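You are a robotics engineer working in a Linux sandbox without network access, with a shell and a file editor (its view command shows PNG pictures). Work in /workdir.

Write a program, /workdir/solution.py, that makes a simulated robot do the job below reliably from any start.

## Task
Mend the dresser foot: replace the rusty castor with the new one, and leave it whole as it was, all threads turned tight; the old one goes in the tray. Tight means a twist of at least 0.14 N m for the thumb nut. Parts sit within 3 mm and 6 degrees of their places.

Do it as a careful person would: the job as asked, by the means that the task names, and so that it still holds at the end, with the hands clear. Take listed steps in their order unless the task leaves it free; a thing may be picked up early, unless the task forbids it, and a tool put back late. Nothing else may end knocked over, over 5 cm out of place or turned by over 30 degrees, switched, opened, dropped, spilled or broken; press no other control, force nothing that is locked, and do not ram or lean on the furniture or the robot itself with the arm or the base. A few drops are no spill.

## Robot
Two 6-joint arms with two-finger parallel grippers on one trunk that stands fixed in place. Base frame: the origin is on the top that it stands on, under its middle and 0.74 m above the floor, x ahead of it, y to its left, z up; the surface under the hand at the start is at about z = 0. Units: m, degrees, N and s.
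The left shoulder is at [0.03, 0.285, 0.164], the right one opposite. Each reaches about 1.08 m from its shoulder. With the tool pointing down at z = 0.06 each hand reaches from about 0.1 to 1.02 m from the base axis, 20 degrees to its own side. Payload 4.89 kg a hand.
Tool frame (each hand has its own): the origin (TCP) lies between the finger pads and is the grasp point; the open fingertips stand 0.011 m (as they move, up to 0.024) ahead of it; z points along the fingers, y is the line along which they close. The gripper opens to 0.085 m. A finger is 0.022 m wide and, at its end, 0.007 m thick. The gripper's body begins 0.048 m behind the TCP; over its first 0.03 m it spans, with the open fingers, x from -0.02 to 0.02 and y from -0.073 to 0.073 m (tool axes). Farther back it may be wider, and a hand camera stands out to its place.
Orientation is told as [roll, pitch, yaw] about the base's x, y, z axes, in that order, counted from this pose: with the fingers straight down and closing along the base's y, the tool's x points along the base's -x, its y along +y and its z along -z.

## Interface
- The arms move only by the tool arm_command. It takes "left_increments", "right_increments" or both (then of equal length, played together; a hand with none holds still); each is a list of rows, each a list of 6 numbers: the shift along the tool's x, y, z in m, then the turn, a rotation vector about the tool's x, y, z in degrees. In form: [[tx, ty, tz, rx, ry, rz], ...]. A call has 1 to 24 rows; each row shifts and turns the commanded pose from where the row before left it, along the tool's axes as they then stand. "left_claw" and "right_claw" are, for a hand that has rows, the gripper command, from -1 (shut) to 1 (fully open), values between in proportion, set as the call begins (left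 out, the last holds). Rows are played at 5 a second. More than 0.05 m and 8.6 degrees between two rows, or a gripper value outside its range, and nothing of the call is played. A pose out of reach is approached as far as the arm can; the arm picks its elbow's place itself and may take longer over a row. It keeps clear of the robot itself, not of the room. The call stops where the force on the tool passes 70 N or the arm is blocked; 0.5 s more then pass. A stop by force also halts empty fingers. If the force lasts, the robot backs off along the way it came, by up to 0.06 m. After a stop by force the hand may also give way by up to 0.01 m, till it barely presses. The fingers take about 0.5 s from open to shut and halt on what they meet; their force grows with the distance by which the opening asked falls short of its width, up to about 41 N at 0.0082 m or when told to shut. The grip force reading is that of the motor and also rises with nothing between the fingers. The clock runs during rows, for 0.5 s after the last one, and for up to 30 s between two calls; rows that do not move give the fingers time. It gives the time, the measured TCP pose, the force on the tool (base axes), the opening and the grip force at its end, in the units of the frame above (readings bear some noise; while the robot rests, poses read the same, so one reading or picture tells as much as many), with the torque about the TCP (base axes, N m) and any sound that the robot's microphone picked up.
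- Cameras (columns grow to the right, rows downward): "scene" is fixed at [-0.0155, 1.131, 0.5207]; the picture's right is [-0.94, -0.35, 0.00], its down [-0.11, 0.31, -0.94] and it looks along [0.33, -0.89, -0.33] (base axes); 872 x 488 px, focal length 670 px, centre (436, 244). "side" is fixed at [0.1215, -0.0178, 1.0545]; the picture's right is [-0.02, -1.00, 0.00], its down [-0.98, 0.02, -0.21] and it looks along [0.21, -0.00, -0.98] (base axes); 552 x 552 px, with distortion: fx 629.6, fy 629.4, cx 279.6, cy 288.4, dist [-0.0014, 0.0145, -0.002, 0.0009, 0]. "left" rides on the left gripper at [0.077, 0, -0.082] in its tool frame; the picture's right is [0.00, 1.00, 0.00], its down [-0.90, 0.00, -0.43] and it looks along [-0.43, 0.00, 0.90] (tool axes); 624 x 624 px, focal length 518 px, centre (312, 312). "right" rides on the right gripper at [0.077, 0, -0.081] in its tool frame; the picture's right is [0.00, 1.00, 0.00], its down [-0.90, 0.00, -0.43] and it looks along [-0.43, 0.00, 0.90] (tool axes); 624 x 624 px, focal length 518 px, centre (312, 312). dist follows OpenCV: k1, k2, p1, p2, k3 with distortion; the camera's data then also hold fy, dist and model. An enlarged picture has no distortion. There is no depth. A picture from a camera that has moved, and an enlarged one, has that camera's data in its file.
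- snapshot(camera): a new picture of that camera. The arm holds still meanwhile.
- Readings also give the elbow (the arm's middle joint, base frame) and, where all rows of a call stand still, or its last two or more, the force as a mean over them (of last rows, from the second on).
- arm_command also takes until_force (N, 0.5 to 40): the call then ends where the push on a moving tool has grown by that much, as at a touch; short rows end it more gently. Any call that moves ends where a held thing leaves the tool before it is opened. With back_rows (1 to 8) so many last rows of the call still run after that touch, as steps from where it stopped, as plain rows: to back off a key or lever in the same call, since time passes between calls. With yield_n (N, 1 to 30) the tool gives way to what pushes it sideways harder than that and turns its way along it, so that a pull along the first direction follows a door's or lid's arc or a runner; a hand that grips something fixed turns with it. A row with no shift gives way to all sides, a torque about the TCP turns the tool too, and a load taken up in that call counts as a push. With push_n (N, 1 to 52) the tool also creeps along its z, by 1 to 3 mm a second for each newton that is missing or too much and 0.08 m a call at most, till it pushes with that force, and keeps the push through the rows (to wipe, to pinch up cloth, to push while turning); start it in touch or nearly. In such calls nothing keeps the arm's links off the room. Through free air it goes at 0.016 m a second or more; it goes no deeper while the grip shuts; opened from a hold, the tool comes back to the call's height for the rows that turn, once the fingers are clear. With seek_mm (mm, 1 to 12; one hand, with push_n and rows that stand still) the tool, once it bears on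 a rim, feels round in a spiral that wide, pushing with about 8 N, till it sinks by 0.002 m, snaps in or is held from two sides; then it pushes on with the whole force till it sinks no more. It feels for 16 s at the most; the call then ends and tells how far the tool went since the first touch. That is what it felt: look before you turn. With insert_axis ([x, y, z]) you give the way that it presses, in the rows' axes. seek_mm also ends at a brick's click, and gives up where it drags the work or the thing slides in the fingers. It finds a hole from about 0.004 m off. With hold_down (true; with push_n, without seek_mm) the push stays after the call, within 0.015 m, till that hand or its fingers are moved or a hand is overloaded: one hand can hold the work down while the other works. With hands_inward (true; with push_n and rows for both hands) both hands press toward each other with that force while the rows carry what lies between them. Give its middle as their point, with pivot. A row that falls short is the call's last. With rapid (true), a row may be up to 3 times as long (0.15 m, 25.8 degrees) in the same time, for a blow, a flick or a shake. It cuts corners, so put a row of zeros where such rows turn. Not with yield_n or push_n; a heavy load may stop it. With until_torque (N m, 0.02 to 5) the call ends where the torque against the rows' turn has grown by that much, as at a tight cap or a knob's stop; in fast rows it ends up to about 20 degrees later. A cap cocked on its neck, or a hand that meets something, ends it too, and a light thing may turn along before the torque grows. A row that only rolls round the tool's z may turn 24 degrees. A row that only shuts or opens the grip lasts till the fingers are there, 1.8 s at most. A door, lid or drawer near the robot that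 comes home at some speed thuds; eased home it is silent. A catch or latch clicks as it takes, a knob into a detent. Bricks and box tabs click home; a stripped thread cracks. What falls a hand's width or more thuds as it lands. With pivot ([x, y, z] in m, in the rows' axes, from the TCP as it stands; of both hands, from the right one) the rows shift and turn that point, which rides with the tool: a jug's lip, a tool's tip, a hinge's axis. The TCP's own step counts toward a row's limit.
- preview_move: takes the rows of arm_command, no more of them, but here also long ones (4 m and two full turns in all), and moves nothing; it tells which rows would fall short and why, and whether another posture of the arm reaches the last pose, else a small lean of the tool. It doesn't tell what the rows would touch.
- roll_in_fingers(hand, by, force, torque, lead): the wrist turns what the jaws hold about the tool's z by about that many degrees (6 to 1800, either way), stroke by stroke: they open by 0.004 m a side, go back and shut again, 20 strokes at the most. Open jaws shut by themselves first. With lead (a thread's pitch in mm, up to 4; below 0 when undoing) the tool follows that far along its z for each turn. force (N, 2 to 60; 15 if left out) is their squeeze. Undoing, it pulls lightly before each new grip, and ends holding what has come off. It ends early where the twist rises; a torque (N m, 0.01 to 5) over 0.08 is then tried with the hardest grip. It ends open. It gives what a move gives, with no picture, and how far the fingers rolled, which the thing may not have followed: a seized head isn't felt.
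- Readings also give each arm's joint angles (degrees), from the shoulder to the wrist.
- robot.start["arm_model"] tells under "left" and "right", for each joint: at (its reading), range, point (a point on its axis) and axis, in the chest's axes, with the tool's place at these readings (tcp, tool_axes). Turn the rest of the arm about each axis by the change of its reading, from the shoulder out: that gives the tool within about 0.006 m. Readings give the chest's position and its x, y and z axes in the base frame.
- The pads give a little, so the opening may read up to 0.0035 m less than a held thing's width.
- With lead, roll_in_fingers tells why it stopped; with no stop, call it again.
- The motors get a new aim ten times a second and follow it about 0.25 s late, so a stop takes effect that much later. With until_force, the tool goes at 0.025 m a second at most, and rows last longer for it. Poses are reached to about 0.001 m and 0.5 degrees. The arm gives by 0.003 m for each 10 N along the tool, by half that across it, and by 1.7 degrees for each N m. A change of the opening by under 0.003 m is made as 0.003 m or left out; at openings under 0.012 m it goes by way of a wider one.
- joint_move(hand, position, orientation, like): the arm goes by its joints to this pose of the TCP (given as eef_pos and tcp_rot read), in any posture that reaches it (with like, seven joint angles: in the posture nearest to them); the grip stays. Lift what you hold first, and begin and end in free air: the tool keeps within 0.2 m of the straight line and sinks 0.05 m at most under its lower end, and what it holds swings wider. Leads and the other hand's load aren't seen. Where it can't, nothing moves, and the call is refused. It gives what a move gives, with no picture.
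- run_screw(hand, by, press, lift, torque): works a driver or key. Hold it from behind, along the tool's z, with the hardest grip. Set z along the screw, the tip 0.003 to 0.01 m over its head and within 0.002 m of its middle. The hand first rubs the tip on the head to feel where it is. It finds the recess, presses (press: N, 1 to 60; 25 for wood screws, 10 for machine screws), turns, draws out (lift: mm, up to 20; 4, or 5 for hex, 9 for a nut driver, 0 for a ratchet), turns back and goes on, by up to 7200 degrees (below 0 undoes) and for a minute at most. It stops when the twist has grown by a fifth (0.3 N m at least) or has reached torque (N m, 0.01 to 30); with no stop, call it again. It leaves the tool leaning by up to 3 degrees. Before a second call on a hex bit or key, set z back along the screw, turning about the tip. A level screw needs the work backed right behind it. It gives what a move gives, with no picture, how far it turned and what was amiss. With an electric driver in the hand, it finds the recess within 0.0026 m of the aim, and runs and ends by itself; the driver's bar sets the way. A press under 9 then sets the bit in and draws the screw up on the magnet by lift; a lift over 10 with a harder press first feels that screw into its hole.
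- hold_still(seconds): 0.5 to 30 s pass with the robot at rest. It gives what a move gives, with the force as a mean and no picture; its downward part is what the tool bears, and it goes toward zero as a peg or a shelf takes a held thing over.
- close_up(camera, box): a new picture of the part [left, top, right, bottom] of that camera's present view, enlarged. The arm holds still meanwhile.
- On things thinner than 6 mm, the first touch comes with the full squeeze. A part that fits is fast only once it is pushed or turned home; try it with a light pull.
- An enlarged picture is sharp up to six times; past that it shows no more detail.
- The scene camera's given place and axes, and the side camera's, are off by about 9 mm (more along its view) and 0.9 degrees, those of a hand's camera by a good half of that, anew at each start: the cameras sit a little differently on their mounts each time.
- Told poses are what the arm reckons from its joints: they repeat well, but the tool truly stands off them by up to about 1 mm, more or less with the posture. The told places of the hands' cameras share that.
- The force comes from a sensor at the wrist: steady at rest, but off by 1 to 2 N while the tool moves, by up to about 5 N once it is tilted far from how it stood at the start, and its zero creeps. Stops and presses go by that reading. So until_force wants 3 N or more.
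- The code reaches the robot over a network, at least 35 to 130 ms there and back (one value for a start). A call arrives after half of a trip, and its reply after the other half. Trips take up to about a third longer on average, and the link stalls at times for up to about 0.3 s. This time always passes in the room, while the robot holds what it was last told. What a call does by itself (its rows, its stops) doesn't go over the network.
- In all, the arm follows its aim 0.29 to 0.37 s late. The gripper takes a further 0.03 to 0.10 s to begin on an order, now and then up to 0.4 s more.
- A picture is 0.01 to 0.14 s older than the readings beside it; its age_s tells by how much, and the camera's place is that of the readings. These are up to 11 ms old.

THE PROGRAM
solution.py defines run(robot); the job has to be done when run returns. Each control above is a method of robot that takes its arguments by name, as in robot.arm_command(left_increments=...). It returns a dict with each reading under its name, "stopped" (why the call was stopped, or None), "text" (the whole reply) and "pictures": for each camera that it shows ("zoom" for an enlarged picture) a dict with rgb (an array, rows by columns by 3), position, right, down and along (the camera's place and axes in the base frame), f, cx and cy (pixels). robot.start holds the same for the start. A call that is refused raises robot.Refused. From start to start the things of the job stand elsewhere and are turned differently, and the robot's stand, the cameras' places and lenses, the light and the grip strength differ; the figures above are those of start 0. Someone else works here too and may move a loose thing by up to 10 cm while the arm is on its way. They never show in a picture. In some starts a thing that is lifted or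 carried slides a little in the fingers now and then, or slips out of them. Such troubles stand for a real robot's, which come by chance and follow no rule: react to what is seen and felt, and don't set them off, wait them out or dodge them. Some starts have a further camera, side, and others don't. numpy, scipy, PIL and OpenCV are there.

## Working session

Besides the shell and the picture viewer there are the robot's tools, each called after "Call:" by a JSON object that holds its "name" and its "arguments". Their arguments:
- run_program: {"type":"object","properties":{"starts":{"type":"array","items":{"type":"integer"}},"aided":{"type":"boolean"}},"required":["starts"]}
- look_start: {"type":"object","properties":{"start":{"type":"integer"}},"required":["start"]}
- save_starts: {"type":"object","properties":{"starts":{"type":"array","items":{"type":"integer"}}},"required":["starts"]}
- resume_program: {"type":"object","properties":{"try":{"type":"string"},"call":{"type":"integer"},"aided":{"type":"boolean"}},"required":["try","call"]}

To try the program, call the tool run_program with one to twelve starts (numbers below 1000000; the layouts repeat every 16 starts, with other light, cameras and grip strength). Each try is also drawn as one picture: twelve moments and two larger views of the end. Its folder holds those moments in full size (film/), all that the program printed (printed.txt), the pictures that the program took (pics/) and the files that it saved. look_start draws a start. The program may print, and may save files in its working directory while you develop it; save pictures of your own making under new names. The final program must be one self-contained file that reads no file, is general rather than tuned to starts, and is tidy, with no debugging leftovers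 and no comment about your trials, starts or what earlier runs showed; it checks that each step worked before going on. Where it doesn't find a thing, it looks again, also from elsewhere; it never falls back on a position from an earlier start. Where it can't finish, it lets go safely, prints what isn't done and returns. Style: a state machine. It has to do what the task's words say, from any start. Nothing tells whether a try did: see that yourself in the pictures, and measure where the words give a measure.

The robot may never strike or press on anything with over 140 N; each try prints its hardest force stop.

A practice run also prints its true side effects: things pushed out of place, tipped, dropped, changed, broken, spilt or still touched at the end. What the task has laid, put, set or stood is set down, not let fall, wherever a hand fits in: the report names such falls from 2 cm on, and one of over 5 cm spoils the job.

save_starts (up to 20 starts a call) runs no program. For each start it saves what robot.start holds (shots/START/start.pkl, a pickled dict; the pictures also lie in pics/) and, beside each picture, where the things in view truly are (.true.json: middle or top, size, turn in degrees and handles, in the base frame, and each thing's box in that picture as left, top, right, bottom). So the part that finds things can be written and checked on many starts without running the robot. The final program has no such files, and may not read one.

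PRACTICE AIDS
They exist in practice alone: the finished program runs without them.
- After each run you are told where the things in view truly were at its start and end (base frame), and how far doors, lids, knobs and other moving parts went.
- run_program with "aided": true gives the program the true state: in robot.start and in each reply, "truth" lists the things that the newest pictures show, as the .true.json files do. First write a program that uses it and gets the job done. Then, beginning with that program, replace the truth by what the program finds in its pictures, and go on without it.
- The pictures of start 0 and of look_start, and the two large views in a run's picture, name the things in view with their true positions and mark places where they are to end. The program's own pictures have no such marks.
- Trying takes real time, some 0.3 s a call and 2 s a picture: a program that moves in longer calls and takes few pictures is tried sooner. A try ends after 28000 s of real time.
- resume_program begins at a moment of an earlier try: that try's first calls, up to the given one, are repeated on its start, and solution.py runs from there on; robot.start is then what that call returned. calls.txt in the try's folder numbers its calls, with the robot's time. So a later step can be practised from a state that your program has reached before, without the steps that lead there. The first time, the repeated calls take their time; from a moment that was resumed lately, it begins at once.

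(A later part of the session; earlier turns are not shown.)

View /workdir/dev/m_side.png

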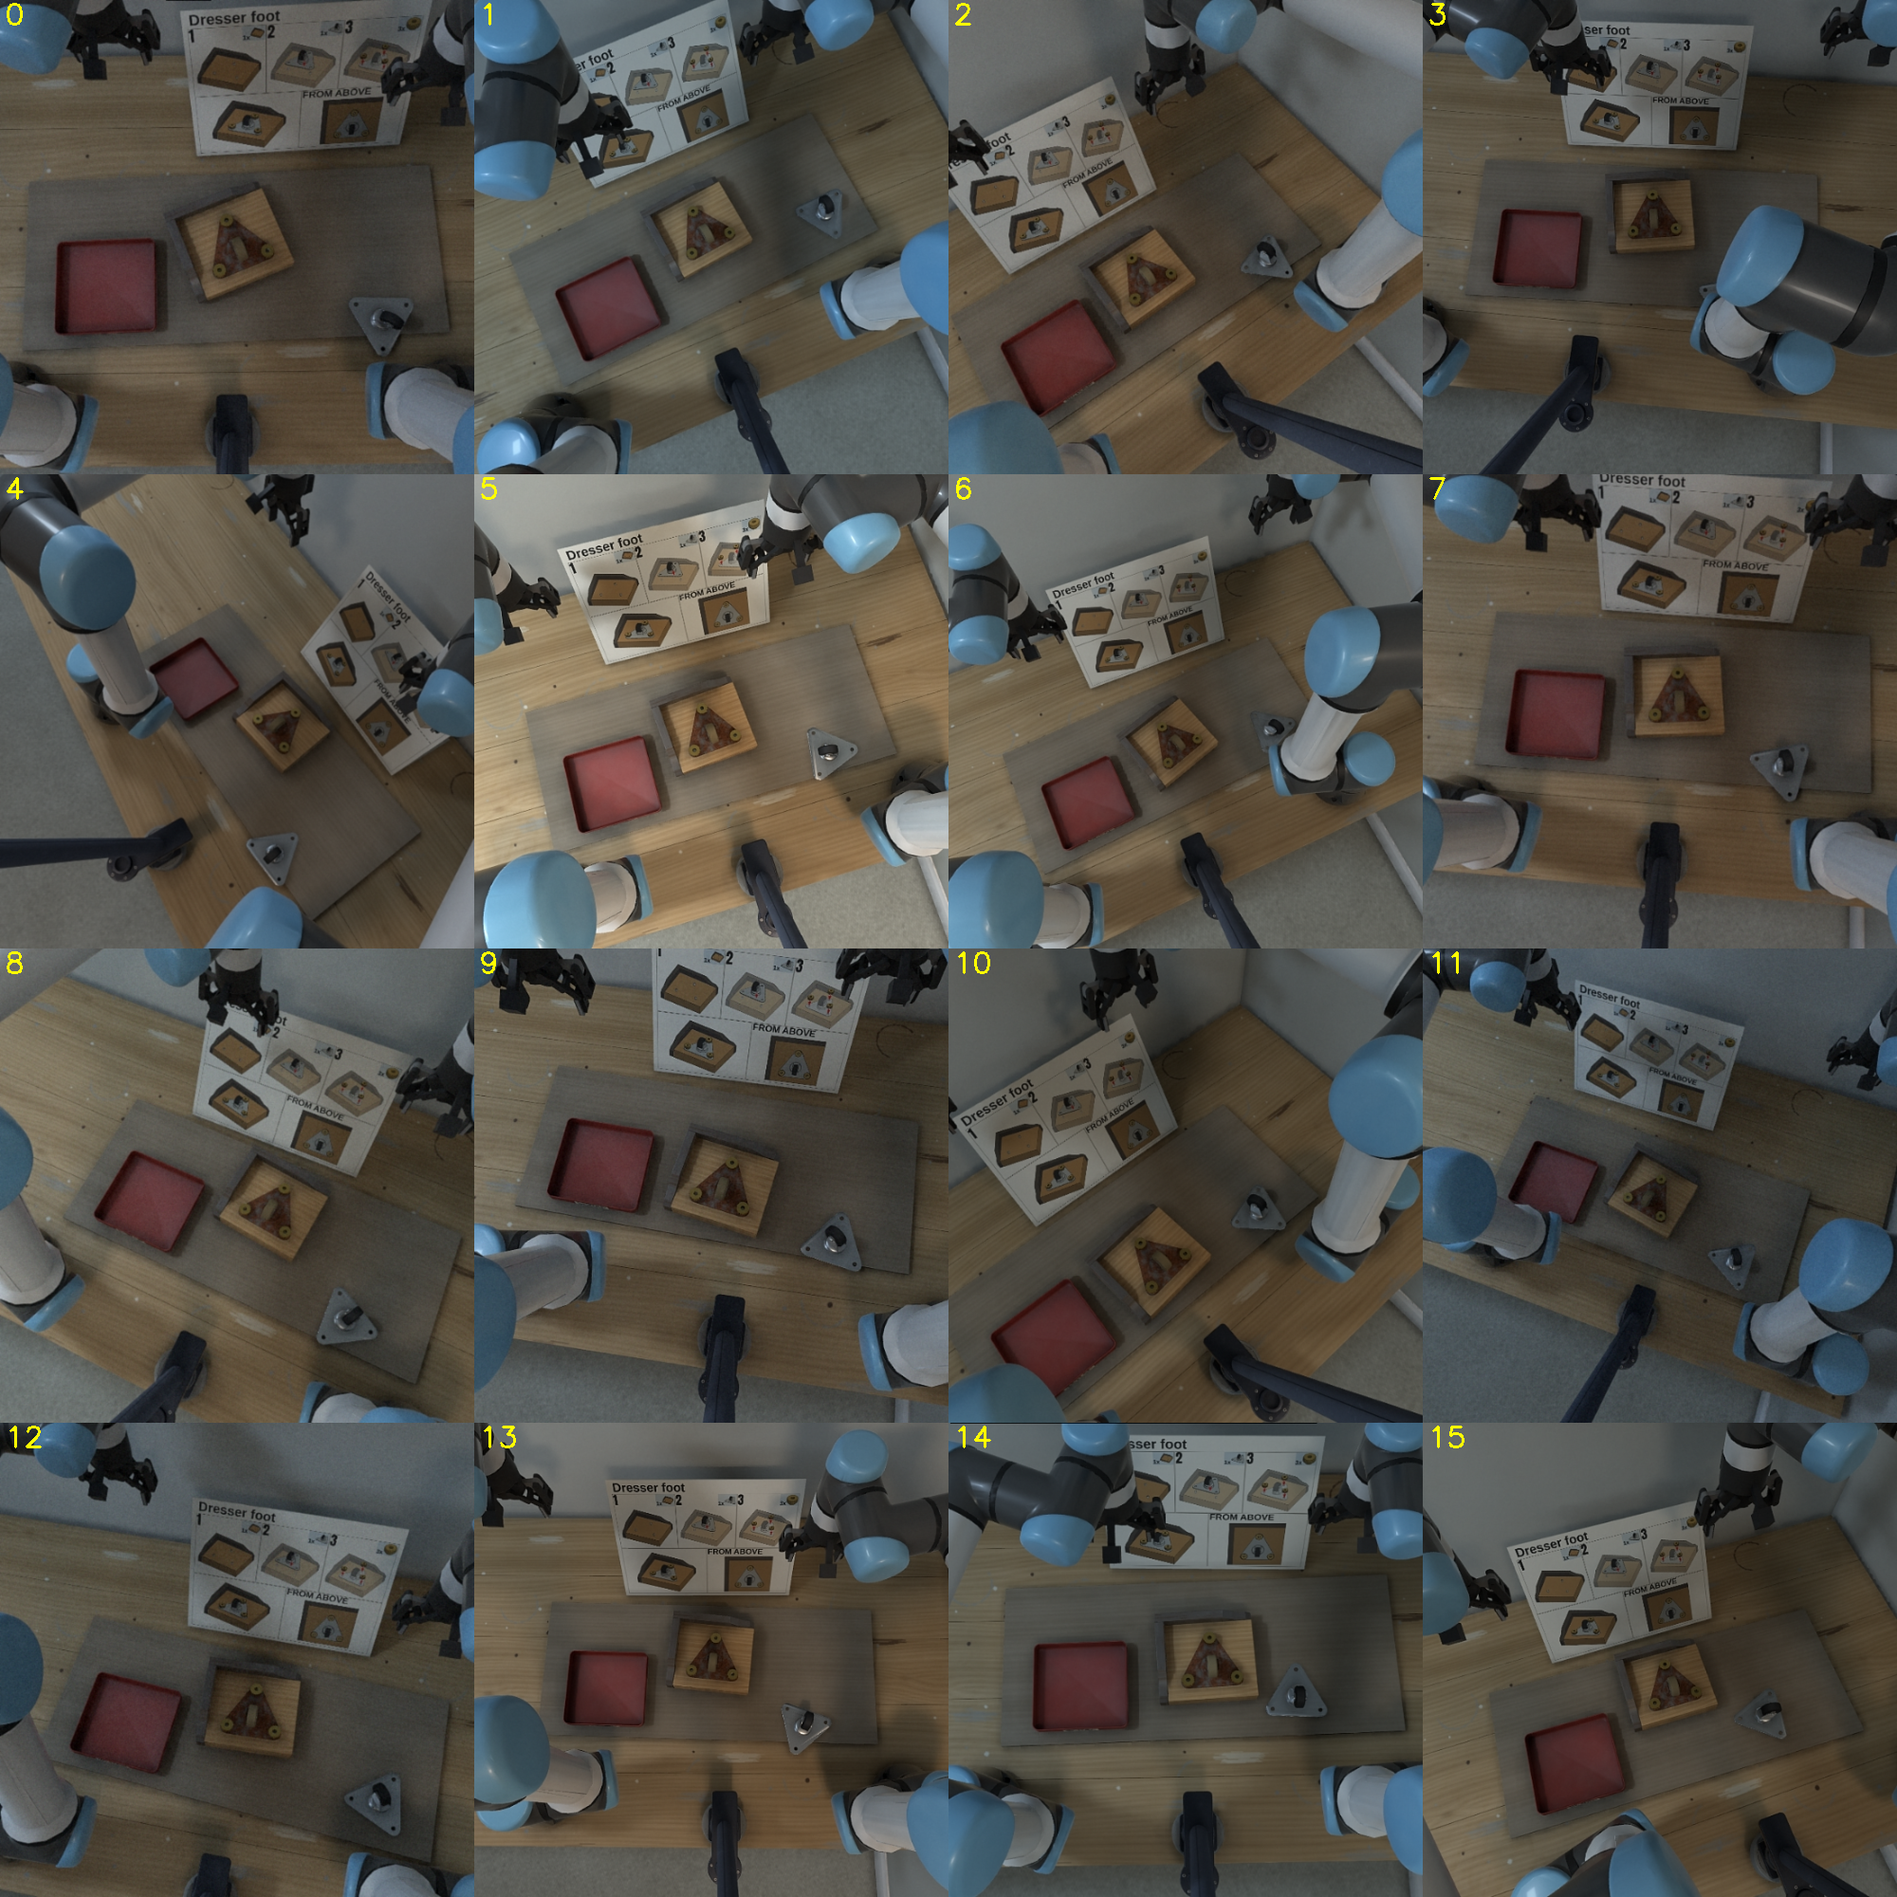

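View /workdir/dev/m_scene.png

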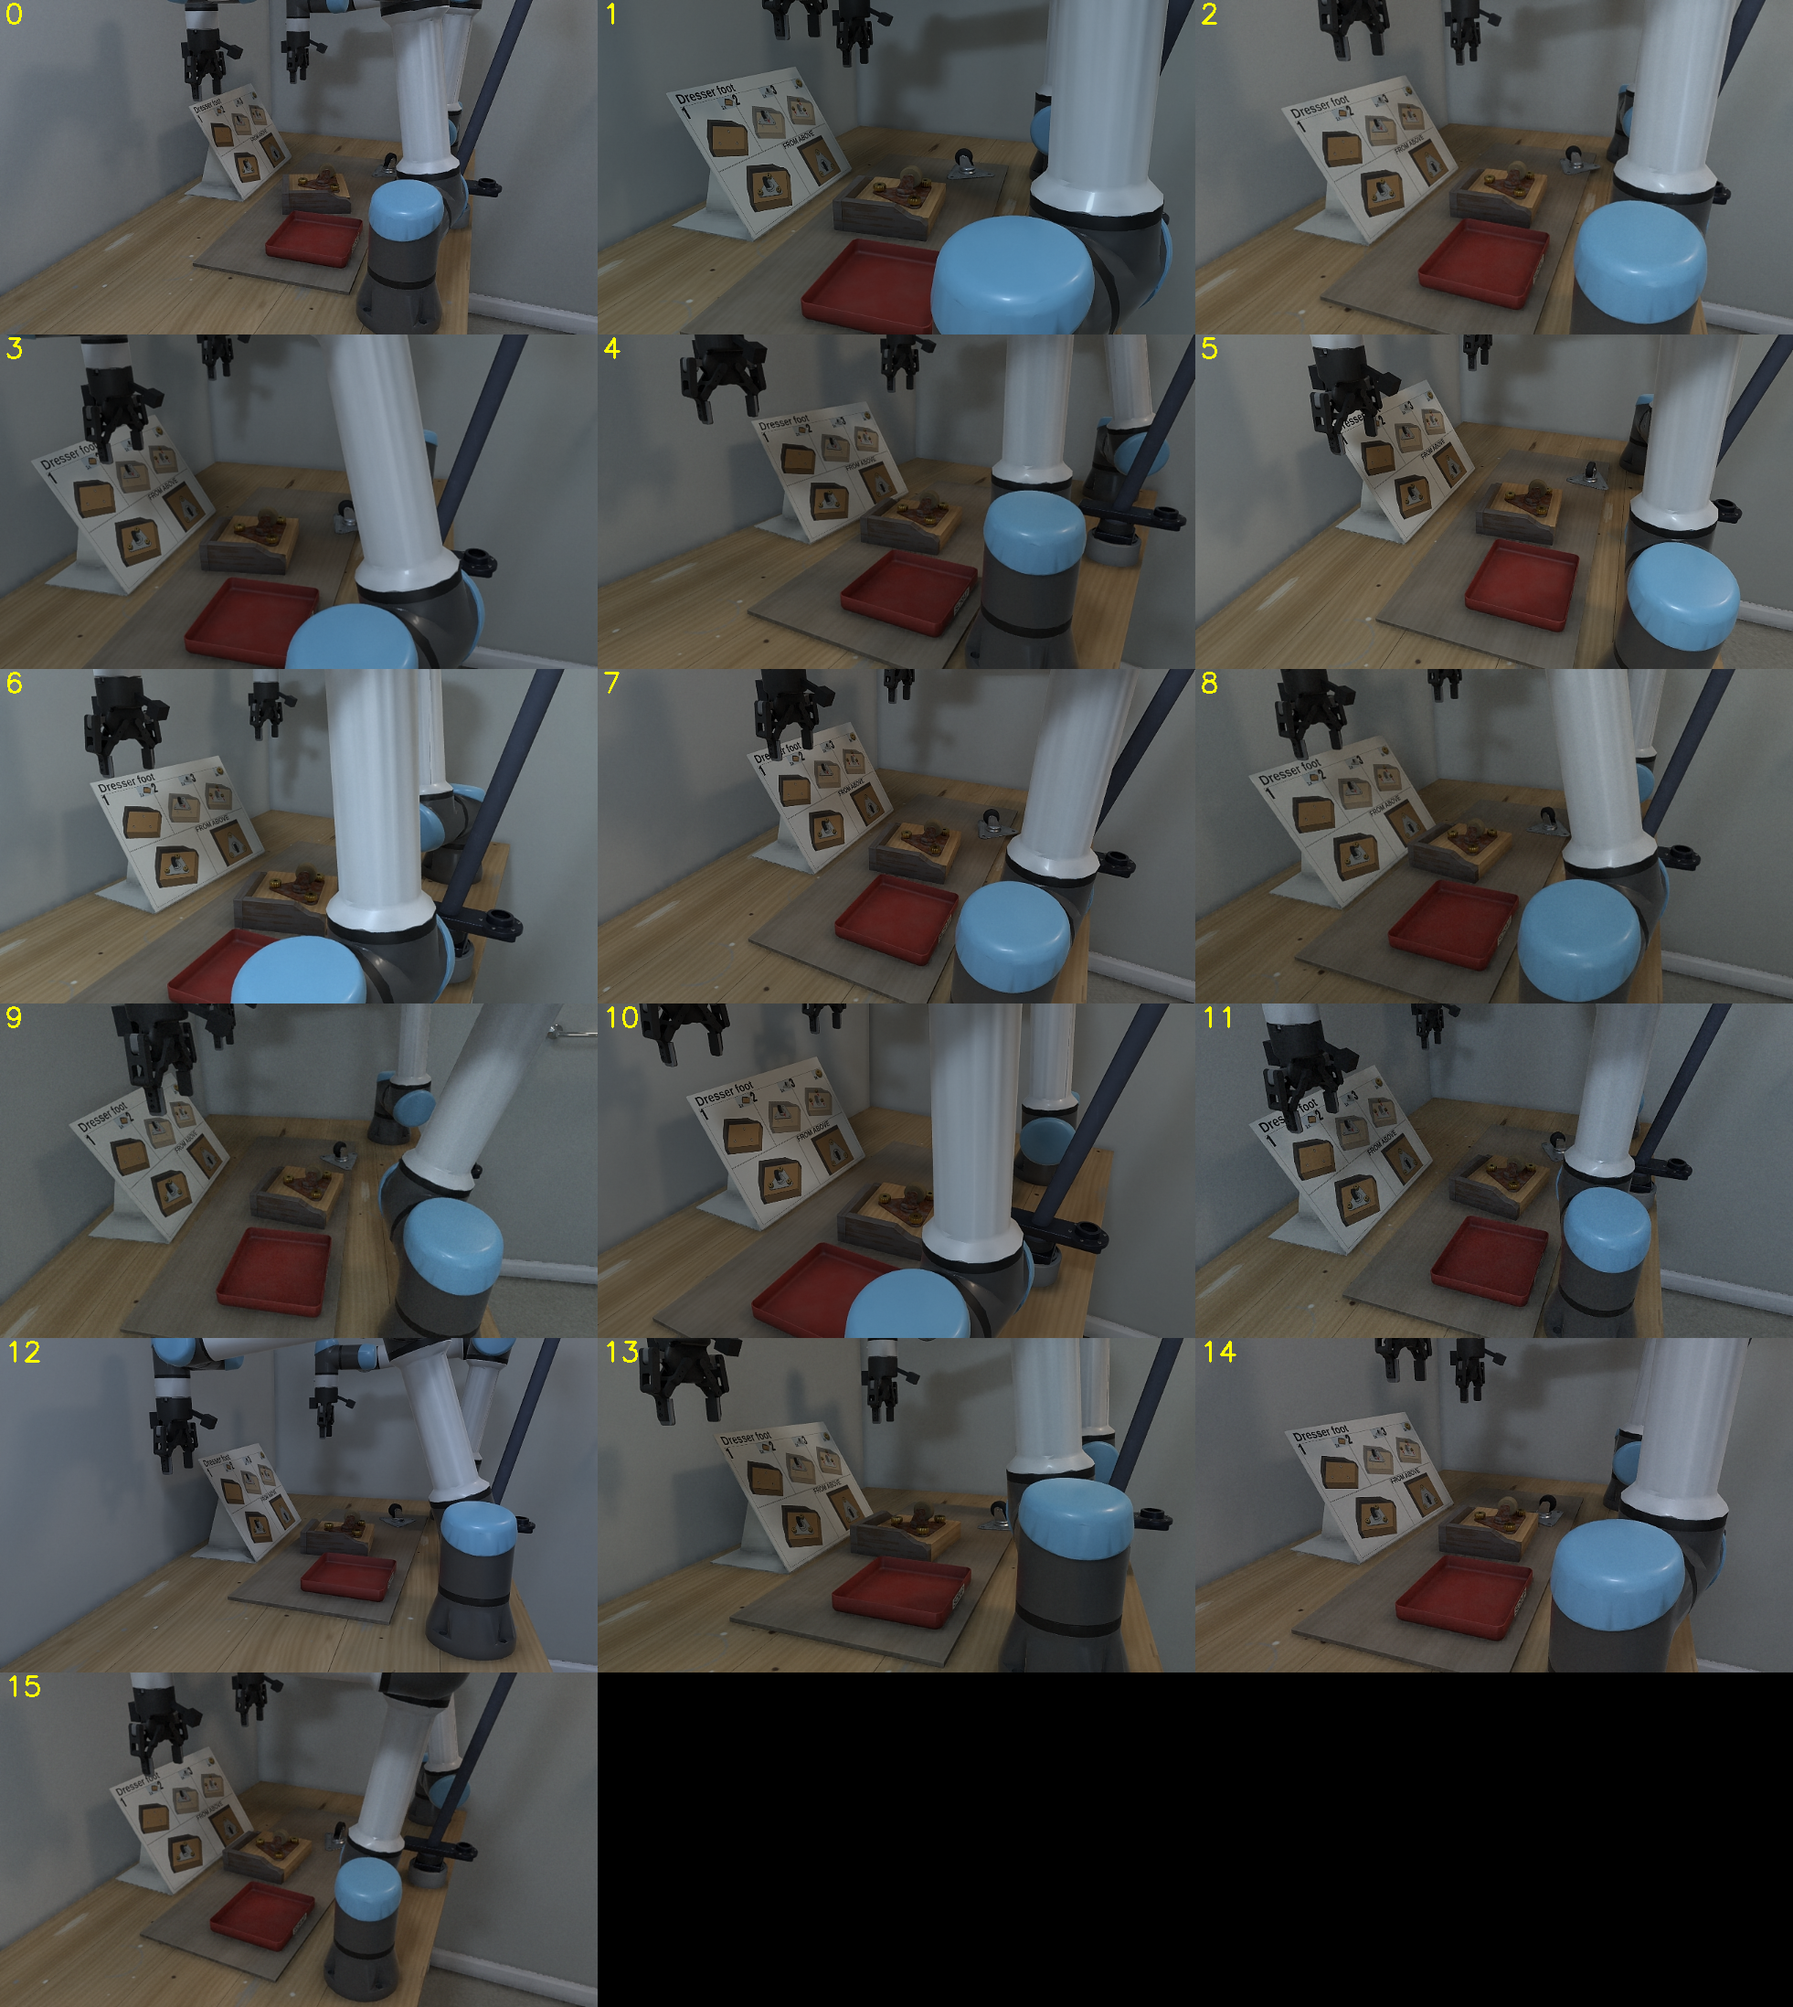

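```bash
cd /workdir; cat > dev/tr.py <<'E'
import json,pickle,glob,numpy as np,sys
def things(s):
    out={}
    for f in glob.glob(f'shots/{s}/pics/*.true.json'):
        for t in json.load(open(f))['things']:
            key=(t['name'],tuple(t.get('centre',t.get('top'))))
            out[key]=t
    return list(out.values())
if __name__=='__main__':
  for s in range(16):
    T=things(s)
    d=pickle.load(open(f'shots/{s}/start.pkl','rb'))
    print('==',s,d['left_eef_pos'],d['right_eef_pos'],d['left_tcp_rot'],d['chest position'],d['arm_model']['left']['point'][0])
    for t in sorted(T,key=lambda t:t['name']):
        if t['name'] in('scrap tray',):continue
        print('  ',t['name'],t.get('centre'),t.get('size',''),t.get('yaw',''),t.get('foot_top_z',''),t.get('pivot',''),t.get('axis',''),t.get('now',''))
E
python3 dev/tr.py | head -150
```

```text
== 0 [0.5795, 0.167, 0.3228] [0.5196, -0.3006, 0.2953] [0.0, 0.0, 0.0] [0.0, 0.0, 0.1641] [0.06, 0.42, 0.0]
   castor work board [0.337, -0.002, 0.005] [0.82, 0.34, 0.009] -88.0 [0.0, 0.009]   
   dresser foot [0.359, 0.004, 0.04] [0.198, 0.178, 0.062] -68.0 [0.009, 0.071]   
   dresser foot leaflet [0.652, -0.135, 0.133] [0.42, 0.193, 0.265] -87.0 [0.0, 0.265]   
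   new castor [0.213, -0.276, 0.014] [0.125, 0.112, 0.009] -32.0 [0.009, 0.018]   
   new castor fork [0.205, -0.288, 0.027]    [0.206, -0.287, 0.021] [0.0, 0.0, 1.0] -0.0
   new castor wheel [0.2, -0.296, 0.05]    [0.2, -0.296, 0.05] [0.85, -0.52, 0.0] 0.0
   rusty castor [0.353, -0.008, 0.054] [0.125, 0.112, 0.009] -68.0 [0.049, 0.058]   
   rusty castor fork [0.339, -0.013, 0.067]    [0.34, -0.013, 0.061] [0.0, 0.0, 1.0] 0.0
   rusty castor wheel [0.331, -0.017, 0.09]    [0.331, -0.017, 0.09] [0.37, -0.93, 0.0] -0.0
   thumb nut [0.392, 0.008, 0.06] [0.025, 0.025, 0.015] -68.0 [0.052, 0.067]   
   thumb nut [0.296, 0.022, 0.06] [0.025, 0.025, 0.015] -68.0 [0.052, 0.067]   
   thumb nut [0.332, -0.068, 0.06] [0.025, 0.025, 0.015] -68.0 [0.052, 0.067]   
   tray [0.274, 0.241, 0.023] [0.19, 0.18, 0.028] -88.0 [0.009, 0.037]   
== 1 [0.4684, 0.0775, 0.3684] [0.5631, -0.3008, 0.2815] [0.0, 0.0, 0.0] [0.0, 0.0001, 0.1642] [0.06, 0.42, 0.0]
   castor work board [0.332, -0.031, 0.005] [0.82, 0.34, 0.009] -86.0 [0.0, 0.009]   
   dresser foot [0.355, -0.047, 0.04] [0.198, 0.178, 0.062] -83.0 [0.009, 0.071]   
   dresser foot leaflet [0.656, -0.059, 0.133] [0.42, 0.193, 0.265] -87.0 [0.0, 0.265]   
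   new castor [0.266, -0.349, 0.014] [0.125, 0.112, 0.009] 94.0 [0.009, 0.018]   
   new castor fork [0.281, -0.348, 0.027]    [0.28, -0.348, 0.021] [0.0, 0.0, 1.0] -0.0
   new castor wheel [0.29, -0.347, 0.05]    [0.29, -0.347, 0.05] [-0.07, 1.0, 0.0] -0.0
   rusty castor [0.347, -0.057, 0.054] [0.125, 0.112, 0.009] -83.0 [0.049, 0.058]   
   rusty castor fork [0.332, -0.059, 0.067]    [0.333, -0.059, 0.061] [0.0, 0.0, 1.0] 0.0
   rusty castor wheel [0.323, -0.06, 0.09]    [0.323, -0.06, 0.09] [0.12, -0.99, 0.0] -0.0
   thumb nut [0.388, -0.052, 0.06] [0.025, 0.025, 0.015] -83.0 [0.052, 0.067]   
   thumb nut [0.299, -0.014, 0.06] [0.025, 0.025, 0.015] -83.0 [0.052, 0.067]   
   thumb nut [0.311, -0.11, 0.06] [0.025, 0.025, 0.015] -83.0 [0.052, 0.067]   
   tray [0.259, 0.209, 0.023] [0.19, 0.18, 0.028] -86.0 [0.009, 0.037]   
== 2 [0.5252, 0.1972, 0.3645] [0.5141, -0.2245, 0.3071] [0.0, -0.1, 0.0] [-0.0001, -0.0, 0.164] [0.06, 0.42, 0.0]
   castor work board [0.339, -0.012, 0.005] [0.82, 0.34, 0.009] -91.0 [0.0, 0.009]   
   dresser foot [0.341, -0.002, 0.04] [0.198, 0.178, 0.062] -88.0 [0.009, 0.071]   
   dresser foot leaflet [0.628, 0.033, 0.133] [0.42, 0.193, 0.265] -90.0 [0.0, 0.265]   
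   new castor [0.196, -0.285, 0.014] [0.125, 0.112, 0.009] 107.0 [0.009, 0.018]   
   new castor fork [0.21, -0.281, 0.027]    [0.209, -0.281, 0.021] [0.0, 0.0, 1.0] 0.0
   new castor wheel [0.219, -0.278, 0.05]    [0.219, -0.278, 0.05] [-0.29, 0.96, 0.0] -0.0
   rusty castor [0.331, -0.011, 0.054] [0.125, 0.112, 0.009] -88.0 [0.049, 0.058]   
   rusty castor fork [0.316, -0.012, 0.067]    [0.317, -0.012, 0.061] [0.0, 0.0, 1.0] 0.0
   rusty castor wheel [0.307, -0.012, 0.09]    [0.307, -0.012, 0.09] [0.04, -1.0, 0.0] -0.0
   thumb nut [0.373, -0.009, 0.06] [0.025, 0.025, 0.015] -88.0 [0.052, 0.067]   
   thumb nut [0.288, 0.036, 0.06] [0.025, 0.025, 0.015] -88.0 [0.052, 0.067]   
   thumb nut [0.291, -0.061, 0.06] [0.025, 0.025, 0.015] -88.0 [0.052, 0.067]   
   tray [0.286, 0.234, 0.023] [0.19, 0.18, 0.028] -91.0 [0.009, 0.037]   
== 3 [0.5583, 0.0549, 0.2716] [0.6049, -0.4612, 0.3486] [0.0, 0.0, 0.0] [0.0001, -0.0001, 0.1641] [0.06, 0.42, 0.0]
   castor work board [0.332, -0.093, 0.005] [0.82, 0.34, 0.009] -88.0 [0.0, 0.009]   
   dresser foot [0.375, -0.1, 0.04] [0.198, 0.178, 0.062] -81.0 [0.009, 0.071]   
   dresser foot leaflet [0.651, -0.081, 0.133] [0.42, 0.193, 0.265] -87.0 [0.0, 0.265]   
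   new castor [0.179, -0.302, 0.014] [0.125, 0.112, 0.009] 105.0 [0.009, 0.018]   
   rusty castor [0.366, -0.111, 0.054] [0.125, 0.112, 0.009] -81.0 [0.049, 0.058]   
   rusty castor fork [0.352, -0.113, 0.067]    [0.353, -0.113, 0.061] [0.0, 0.0, 1.0] 0.0
   rusty castor wheel [0.343, -0.114, 0.09]    [0.343, -0.115, 0.09] [0.15, -0.99, 0.0] -0.0
   thumb nut [0.408, -0.105, 0.06] [0.025, 0.025, 0.015] -81.0 [0.052, 0.067]   
   thumb nut [0.317, -0.069, 0.06] [0.025, 0.025, 0.015] -81.0 [0.052, 0.067]   
   thumb nut [0.332, -0.165, 0.06] [0.025, 0.025, 0.015] -81.0 [0.052, 0.067]   
   tray [0.267, 0.15, 0.023] [0.19, 0.18, 0.028] -88.0 [0.009, 0.037]   
== 4 [0.5805, 0.4485, 0.311] [0.5576, -0.064, 0.3186] [0.0, 0.0, 0.0] [-0.0001, 0.0001, 0.164] [0.06, 0.42, 0.0]
   castor work board [0.345, 0.122, 0.005] [0.82, 0.34, 0.009] -85.0 [0.0, 0.009]   
   dresser foot [0.405, 0.126, 0.04] [0.198, 0.178, 0.062] -80.0 [0.009, 0.071]   
   dresser foot leaflet [0.67, 0.083, 0.133] [0.42, 0.193, 0.265] -90.0 [0.0, 0.265]   
   new castor [0.231, -0.137, 0.014] [0.125, 0.112, 0.009] -82.0 [0.009, 0.018]   
   new castor wheel [0.207, -0.141, 0.05]    [0.207, -0.141, 0.05] [0.15, -0.99, 0.0] 0.0
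   rusty castor [0.396, 0.115, 0.054] [0.125, 0.112, 0.009] -80.0 [0.049, 0.058]   
   rusty castor fork [0.382, 0.112, 0.067]    [0.383, 0.112, 0.061] [0.0, 0.0, 1.0] 0.0
   rusty castor wheel [0.373, 0.111, 0.09]    [0.373, 0.111, 0.09] [0.18, -0.98, 0.0] -0.0
   thumb nut [0.438, 0.122, 0.06] [0.025, 0.025, 0.015] -80.0 [0.052, 0.067]   
   thumb nut [0.347, 0.155, 0.06] [0.025, 0.025, 0.015] -80.0 [0.052, 0.067]   
   thumb nut [0.364, 0.06, 0.06] [0.025, 0.025, 0.015] -80.0 [0.052, 0.067]   
   tray [0.269, 0.361, 0.023] [0.19, 0.18, 0.028] -85.0 [0.009, 0.037]   
== 5 [0.5893, 0.2926, 0.2772] [0.5345, -0.1702, 0.3295] [0.0, 0.0, 0.1] [-0.0, -0.0002, 0.164] [0.06, 0.42, 0.0]
   castor work board [0.334, 0.018, 0.005] [0.82, 0.34, 0.009] -90.0 [0.0, 0.009]   
   dresser foot [0.35, 0.027, 0.04] [0.198, 0.178, 0.062] -86.0 [0.009, 0.071]   
   dresser foot leaflet [0.662, 0.003, 0.133] [0.42, 0.193, 0.265] -91.0 [0.0, 0.265]   
   new castor [0.209, -0.25, 0.014] [0.125, 0.112, 0.009] 170.0 [0.009, 0.018]   
   new castor fork [0.212, -0.235, 0.027]    [0.212, -0.236, 0.021] [0.0, 0.0, 1.0] 0.0
   new castor wheel [0.213, -0.226, 0.05]    [0.213, -0.226, 0.05] [-0.98, 0.17, 0.0] -0.0
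   rusty castor [0.341, 0.018, 0.054] [0.125, 0.112, 0.009] -86.0 [0.049, 0.058]   
   rusty castor fork [0.326, 0.016, 0.067]    [0.327, 0.017, 0.061] [0.0, 0.0, 1.0] 0.0
   rusty castor wheel [0.317, 0.016, 0.09]    [0.317, 0.016, 0.09] [0.07, -1.0, 0.0] -0.0
   thumb nut [0.383, 0.02, 0.06] [0.025, 0.025, 0.015] -86.0 [0.052, 0.067]   
   thumb nut [0.295, 0.063, 0.06] [0.025, 0.025, 0.015] -86.0 [0.052, 0.067]   
   thumb nut [0.302, -0.034, 0.06] [0.025, 0.025, 0.015] -86.0 [0.052, 0.067]   
   tray [0.28, 0.264, 0.023] [0.19, 0.18, 0.028] -90.0 [0.009, 0.037]   
== 6 [0.5427, 0.1408, 0.3216] [0.6323, -0.4729, 0.3117] [0.0, 0.0, 0.0] [-0.0, -0.0, 0.1641] [0.06, 0.42, 0.0]
   castor work board [0.325, -0.04, 0.005] [0.82, 0.34, 0.009] -88.0 [0.0, 0.009]   
   dresser foot [0.324, -0.046, 0.04] [0.198, 0.178, 0.062] -74.0 [0.009, 0.071]   
   dresser foot leaflet [0.659, -0.118, 0.133] [0.42, 0.193, 0.265] -91.0 [0.0, 0.265]   
   new castor [0.263, -0.314, 0.014] [0.125, 0.112, 0.009] -68.0 [0.009, 0.018]   
   rusty castor [0.317, -0.058, 0.054] [0.125, 0.112, 0.009] -74.0 [0.049, 0.058]   
   rusty castor fork [0.303, -0.062, 0.067]    [0.304, -0.062, 0.061] [0.0, 0.0, 1.0] 0.0
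   rusty castor wheel [0.294, -0.065, 0.09]    [0.294, -0.065, 0.09] [0.28, -0.96, 0.0] -0.0
   thumb nut [0.357, -0.046, 0.06] [0.025, 0.025, 0.015] -74.0 [0.052, 0.067]   
   thumb nut [0.263, -0.023, 0.06] [0.025, 0.025, 0.015] -74.0 [0.052, 0.067]   
   thumb nut [0.29, -0.116, 0.06] [0.025, 0.025, 0.015] -74.0 [0.052, 0.067]   
   tray [0.26, 0.203, 0.023] [0.19, 0.18, 0.028] -88.0 [0.009, 0.037]   
== 7 [0.5213, 0.2077, 0.3028] [0.5074, -0.2398, 0.3466] [0.0, 0.0, 0.0] [-0.0, 0.0001, 0.1639] [0.06, 0.42, 0.0]
   castor work board [0.332, -0.002, 0.005] [0.82, 0.34, 0.009] -90.0 [0.0, 0.009]   
   dresser foot [0.339, 0.004, 0.04] [0.198, 0.178, 0.062] -83.0 [0.009, 0.071]   
   dresser foot leaflet [0.619, -0.033, 0.133] [0.42, 0.193, 0.265] -90.0 [0.0, 0.265]   
   new castor [0.19, -0.235, 0.014] [0.125, 0.112, 0.009] 106.0 [0.009, 0.018]   
   new castor fork [0.204, -0.231, 0.027]    [0.203, -0.231, 0.021] [0.0, 0.0, 1.0] -0.0
   new castor wheel [0.213, -0.229, 0.05]    [0.213, -0.229, 0.05] [-0.28, 0.96, 0.0] -0.0
   rusty castor [0.33, -0.006, 0.054] [0.125, 0.112, 0.009] -83.0 [0.049, 0.058]   
   rusty castor fork [0.315, -0.008, 0.067]    [0.316, -0.008, 0.061] [0.0, 0.0, 1.0] 0.0
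   rusty castor wheel [0.306, -0.009, 0.09]    [0.306, -0.009, 0.09] [0.11, -0.99, 0.0] -0.0
   thumb nut [0.372, -0.001, 0.06] [0.025, 0.025, 0.015] -83.0 [0.052, 0.067]   
   thumb nut [0.283, 0.037, 0.06] [0.025, 0.025, 0.015] -83.0 [0.052, 0.067]   
   thumb nut [0.294, -0.059, 0.06] [0.025, 0.025, 0.015] -83.0 [0.052, 0.067]   
   tray [0.275, 0.243, 0.023] [0.19, 0.18, 0.028] -90.0 [0.009, 0.037]   
== 8 [0.6051, 0.1571, 0.299] [0.5159, -0.221, 0.3635] [0.0, 0.0, 0.0] [-0.0002, -0.0001, 0.1641] [0.06, 0.42, 0.0]
   castor work board [0.346, -0.017, 0.005] [0.82, 0.34, 0.009] -90.0 [0.0, 0.009]   
   dresser foot [0.396, -0.021, 0.04] [0.198, 0.178, 0.062] -96.0 [0.009, 0.071]   
   dresser foot leaflet [0.638, 0.043, 0.133] [0.42, 0.193, 0.265] -89.0 [0.0, 0.265]   
   new castor [0.219, -0.249, 0.014] [0.125, 0.112, 0.009] 61.0 [0.009, 0.018]   
   new castor fork [0.232, -0.256, 0.027]    [0.231, -0.256, 0.021] [0.0, 0.0, 1.0] 0.0
   new castor wheel [0.24, -0.261, 0.05]    [0.24, -0.261, 0.05] [0.49, 0.87, 0.0] -0.0
   rusty castor [0.385, -0.029, 0.054] [0.125, 0.112, 0.009] -96.0 [0.049, 0.058]   
   rusty castor fork [0.37, -0.027, 0.067]    [0.371, -0.027, 0.061] [0.0, 0.0, 1.0] 0.0
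   rusty castor wheel [0.361, -0.026, 0.09]    [0.361, -0.026, 0.09] [-0.11, -0.99, 0.0] -0.0
   thumb nut [0.427, -0.034, 0.06] [0.025, 0.025, 0.015] -96.0 [0.052, 0.067]   
   thumb nut [0.349, 0.024, 0.06] [0.025, 0.025, 0.015] -96.0 [0.052, 0.067]   
   thumb nut [0.338, -0.072, 0.06] [0.025, 0.025, 0.015] -96.0 [0.052, 0.067]   
   tray [0.293, 0.229, 0.023] [0.19, 0.18, 0.028] -90.0 [0.009, 0.037]   
== 9 [0.45, 0.3345, 0.353] [0.5378, -0.1591, 0.3506] [0.1, 0.0, -0.3] [-0.0002, 0.0, 0.164] [0.06, 0.42, 0.0]
   castor work board [0.359, 0.057, 0.005] [0.82, 0.34, 0.009] -92.0 [0.0, 0.009]   
   dresser foot [0.31, 0.047, 0.04] [0.198, 0.178, 0.062] -100.0 [0.009, 0.071]   
   dresser foot leaflet [0.659, 0.031, 0.133] [0.42, 0.193, 0.265] -90.0 [0.0, 0.265]   
   new castor [0.208, -0.206, 0.014] [0.125, 0.112, 0.009] 139.0 [0.009, 0.018]   
   new castor wheel [0.223, -0.188, 0.05]    [0.223, -0.188, 0.05] [-0.76, 0.65, 0.0] 0.0
   rusty castor [0.298, 0.04, 0.054] [0.125, 0.112, 0.009] -100.0 [0.049, 0.058]   
   rusty castor fork [0.284, 0.042, 0.067]    [0.285, 0.042, 0.061] [0.0, 0.0, 1.0] 0.0
   rusty castor wheel [0.275, 0.044, 0.09]    [0.275, 0.044, 0.09] [-0.17, -0.99, 0.0] -0.0
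   thumb nut [0.34, 0.032, 0.06] [0.025, 0.025, 0.015] -100.0 [0.052, 0.067]   
   thumb nut [0.265, 0.095, 0.06] [0.025, 0.025, 0.015] -100.0 [0.052, 0.067]   
   thumb nut [0.249, -0.001, 0.06] [0.025, 0.025, 0.015] -100.0 [0.052, 0.067]   
   tray [0.313, 0.303, 0.023] [0.19, 0.18, 0.028] -92.0 [0.009, 0.037]   
== 10 [0.562, 0.1957, 0.3673] [0.5885, -0.2169, 0.3578] [-0.1, 0.0, 0.1] [0.0001, -0.0, 0.1638] [0.06, 0.42, 0.0]
   dresser foot [0.278, -0.001, 0.04] [0.198, 0.178, 0.062] -84.0 [0.009, 0.071]   
   dresser foot leaflet [0.612, -0.065, 0.133] [0.42, 0.193, 0.265] -90.0 [0.0, 0.265]   
   new castor [0.203, -0.272, 0.014] [0.125, 0.112, 0.009] 107.0 [0.009, 0.018]   
   rusty castor [0.269, -0.011, 0.054] [0.125, 0.112, 0.009] -84.0 [0.049, 0.058]   
   thumb nut [0.31, -0.007, 0.06] [0.025, 0.025, 0.015] -84.0 [0.052, 0.067]   
   thumb nut [0.222, 0.032, 0.06] [0.025, 0.025, 0.015] -84.0 [0.052, 0.067]   
   thumb nut [0.232, -0.064, 0.06] [0.025, 0.025, 0.015] -84.0 [0.052, 0.067]   
== 11 [0.55, 0.3918, 0.2949] [0.6535, -0.2823, 0.272] [0.0, 0.0, 0.0] [-0.0, 0.0001, 0.164] [0.06, 0.42, 0.0]
   dresser foot [0.314, 0.075, 0.04] [0.198, 0.178, 0.062] -101.0 [0.009, 0.071]   
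   dresser foot leaflet [0.637, 0.189, 0.133] [0.42, 0.193, 0.265] -89.0 [0.0, 0.265]   
   new castor [0.199, -0.195, 0.014] [0.125, 0.112, 0.009] 119.0 [0.009, 0.018]   
   rusty castor [0.303, 0.068, 0.054] [0.125, 0.112, 0.009] -101.0 [0.049, 0.058]   
   thumb nut [0.344, 0.061, 0.06] [0.025, 0.025, 0.015] -101.0 [0.052, 0.067]   
   thumb nut [0.271, 0.124, 0.06] [0.025, 0.025, 0.015] -101.0 [0.052, 0.067]   
   thumb nut [0.253, 0.029, 0.06] [0.025, 0.025, 0.015] -101.0 [0.052, 0.067]   Exception ignored on flushing sys.stdout:
BrokenPipeError: [Errno 32] Broken pipe
```

```bash
cd /workdir; python3 dev/tr.py | tail -55 | grep -v -e fork -e wheel; cat > dev/lib.py <<'E'
import numpy as np, cv2, pickle
from scipy.spatial.transform import Rotation as Rot
R0=np.diag([-1.,1.,-1.])
def rmat(rpy): return Rot.from_euler('xyz',rpy,degrees=True).as_matrix()@R0
class H:
    def __init__(s,robot,side):
        s.r=robot; s.side=side; s.last=robot.start
    @property
    def p(s): return np.array(s.last[s.side+'_eef_pos'])
    @property
    def R(s): return rmat(s.last[s.side+'_tcp_rot'])
    def show(s,tag=''):
        d=s.last;k=s.side
        print(tag,'t',d.get('time'),d[k+'_eef_pos'],d[k+'_tcp_rot'],'F',d[k+'_ft_force'],'T',d[k+'_torque'],'gap',d[k+'_finger_gap'],d[k+'_gripper_force'],'J',d[k+'_joint angles'],d['stopped'])
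    def rows(s,p,R,step=0.04,ang=8):
        p0,Rs=s.p,s.R
        rv=Rot.from_matrix(Rs.T@R).as_rotvec()
        n=int(max(1,np.ceil(np.linalg.norm(p-p0)/step),np.ceil(np.degrees(np.linalg.norm(rv))/ang)))
        out=[];Rc=Rs
        for i in range(n):
            out.append(list(map(float,Rc.T@(p-p0)/n))+list(map(float,np.degrees(rv)/n)))
            Rc=Rc@Rot.from_rotvec(rv/n).as_matrix()
        return out
    def go(s,p,rpy,step=0.04,claw=None,**kw):
        rows=s.rows(np.array(p,float),rmat(rpy),step)
        for i in range(0,len(rows),24):
            a={s.side+'_increments':rows[i:i+24]}
            if claw is not None:a[s.side+'_claw']=claw
            s.last=s.r.arm_command(**a,**kw)
        s.show('go')
        return s.last
    def cmd(s,rows,claw=None,**kw):
        a={s.side+'_increments':rows}
        if claw is not None:a[s.side+'_claw']=claw
        s.last=s.r.arm_command(**a,**kw); s.show('cmd'); return s.last
def find(d,name): return [t for t in d['truth'] if t['name']==name]
E
cat dev/lib.py > solution.py; cat >> solution.py <<'E'
def run(robot):
    st=robot.start
    print([ (k) for k in st]); print(st['truth'])
    h=H(robot,'right')
    c=np.array(find(st,'rusty castor fork')[0]['pivot'])
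    n=np.array(find(st,'new castor fork')[0]['pivot'])
    r=h.go([0.40,-0.15,0.30],[0,0,0])
    print(r['text'], r.keys(), r['pictures'].keys())
    r=robot.close_up(camera='side',box=[200,0,510,190]); print(r['text'],r.keys(),{k:(v if k!='rgb' else v.shape) for k,v in r['pictures']['zoom'].items()})
    h.go([c[0]-0.03,c[1],0.22],[0,0,0])
    r=robot.snapshot(camera='right');print(r['text'],r.keys())
    h.go([c[0]-0.01,c[1],0.14],[0,0,0])
    r=robot.snapshot(camera='right')
    robot.close_up(camera='right',box=[156,156,468,468])
    h.go([c[0]+0.04,c[1],0.16],[0,25.6,0])
    r=robot.snapshot(camera='right')
    robot.close_up(camera='right',box=[156,156,468,468])
    h.go([c[0]-0.03,c[1],0.22],[0,0,0])
    h.go([n[0]-0.01,n[1],0.2],[0,0,0])
    h.go([n[0]-0.01,n[1],0.10],[0,0,0])
    r=robot.snapshot(camera='right')
    robot.close_up(camera='right',box=[156,156,468,468])
    h.go([n[0]-0.01,n[1],0.2],[0,0,0])
    robot.close_up(camera='scene',box=[405,220,520,300])
    robot.close_up(camera='scene',box=[520,205,610,270])
E
```

```text
== 12 [0.6844, 0.3059, 0.2671] [0.4808, -0.2891, 0.2939] [0.0, 0.0, 0.1] [0.0001, -0.0, 0.1642] [0.06, 0.42, 0.0]
   castor work board [0.339, -0.006, 0.005] [0.82, 0.34, 0.009] -94.0 [0.0, 0.009]   
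   dresser foot [0.377, -0.005, 0.04] [0.198, 0.178, 0.062] -88.0 [0.009, 0.071]   
   dresser foot leaflet [0.652, -0.038, 0.133] [0.42, 0.193, 0.265] -90.0 [0.0, 0.265]   
   new castor [0.225, -0.303, 0.014] [0.125, 0.112, 0.009] 124.0 [0.009, 0.018]   
   rusty castor [0.367, -0.015, 0.054] [0.125, 0.112, 0.009] -88.0 [0.049, 0.058]   
   thumb nut [0.409, -0.013, 0.06] [0.025, 0.025, 0.015] -88.0 [0.052, 0.067]   
   thumb nut [0.323, 0.032, 0.06] [0.025, 0.025, 0.015] -88.0 [0.052, 0.067]   
   thumb nut [0.327, -0.065, 0.06] [0.025, 0.025, 0.015] -88.0 [0.052, 0.067]   
== 13 [0.6098, 0.4006, 0.3065] [0.5334, -0.1719, 0.2755] [0.0, 0.2, 0.0] [-0.0001, 0.0001, 0.1638] [0.06, 0.42, 0.0]
   castor work board [0.359, 0.039, 0.005] [0.82, 0.34, 0.009] -91.0 [0.0, 0.009]   
   dresser foot [0.395, 0.033, 0.04] [0.198, 0.178, 0.062] -96.0 [0.009, 0.071]   
   dresser foot leaflet [0.655, 0.044, 0.133] [0.42, 0.193, 0.265] -90.0 [0.0, 0.265]   
   new castor [0.208, -0.185, 0.014] [0.125, 0.112, 0.009] 70.0 [0.009, 0.018]   
   rusty castor [0.384, 0.026, 0.054] [0.125, 0.112, 0.009] -96.0 [0.049, 0.058]   
   thumb nut [0.426, 0.021, 0.06] [0.025, 0.025, 0.015] -96.0 [0.052, 0.067]   
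   thumb nut [0.347, 0.078, 0.06] [0.025, 0.025, 0.015] -96.0 [0.052, 0.067]   
   thumb nut [0.337, -0.019, 0.06] [0.025, 0.025, 0.015] -96.0 [0.052, 0.067]   
   tray [0.309, 0.285, 0.023] [0.19, 0.18, 0.028] -91.0 [0.009, 0.037]   
== 14 [0.4591, 0.1182, 0.371] [0.4971, -0.2608, 0.3087] [0.1, 0.1, 0.0] [0.0001, -0.0001, 0.1638] [0.06, 0.42, 0.0]
   castor work board [0.355, -0.011, 0.005] [0.82, 0.34, 0.009] -89.0 [0.0, 0.009]   
   dresser foot [0.348, -0.023, 0.04] [0.198, 0.178, 0.062] -87.0 [0.009, 0.071]   
   dresser foot leaflet [0.652, -0.034, 0.133] [0.42, 0.193, 0.265] -91.0 [0.0, 0.265]   
   new castor [0.283, -0.208, 0.014] [0.125, 0.112, 0.009] -92.0 [0.009, 0.018]   
   rusty castor [0.339, -0.033, 0.054] [0.125, 0.112, 0.009] -87.0 [0.049, 0.058]   
   thumb nut [0.381, -0.031, 0.06] [0.025, 0.025, 0.015] -87.0 [0.052, 0.067]   
   thumb nut [0.294, 0.014, 0.06] [0.025, 0.025, 0.015] -87.0 [0.052, 0.067]   
   thumb nut [0.299, -0.083, 0.06] [0.025, 0.025, 0.015] -87.0 [0.052, 0.067]   
   tray [0.295, 0.232, 0.023] [0.19, 0.18, 0.028] -89.0 [0.009, 0.037]   
== 15 [0.5008, 0.3982, 0.3706] [0.5555, -0.0772, 0.3628] [0.0, 0.0, 0.0] [-0.0001, 0.0, 0.1639] [0.06, 0.42, 0.0]
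   castor work board [0.361, 0.097, 0.005] [0.82, 0.34, 0.009] -92.0 [0.0, 0.009]   
   dresser foot [0.426, 0.095, 0.04] [0.198, 0.178, 0.062] -92.0 [0.009, 0.071]   
   dresser foot leaflet [0.668, 0.128, 0.133] [0.42, 0.193, 0.265] -91.0 [0.0, 0.265]   
   new castor [0.287, -0.086, 0.014] [0.125, 0.112, 0.009] -9.0 [0.009, 0.018]   
   rusty castor [0.415, 0.087, 0.054] [0.125, 0.112, 0.009] -92.0 [0.049, 0.058]   
   thumb nut [0.457, 0.085, 0.06] [0.025, 0.025, 0.015] -92.0 [0.052, 0.067]   
   thumb nut [0.375, 0.136, 0.06] [0.025, 0.025, 0.015] -92.0 [0.052, 0.067]   
   thumb nut [0.372, 0.04, 0.06] [0.025, 0.025, 0.015] -92.0 [0.052, 0.067]   
   tray [0.314, 0.344, 0.023] [0.19, 0.18, 0.028] -92.0 [0.009, 0.037]   
```

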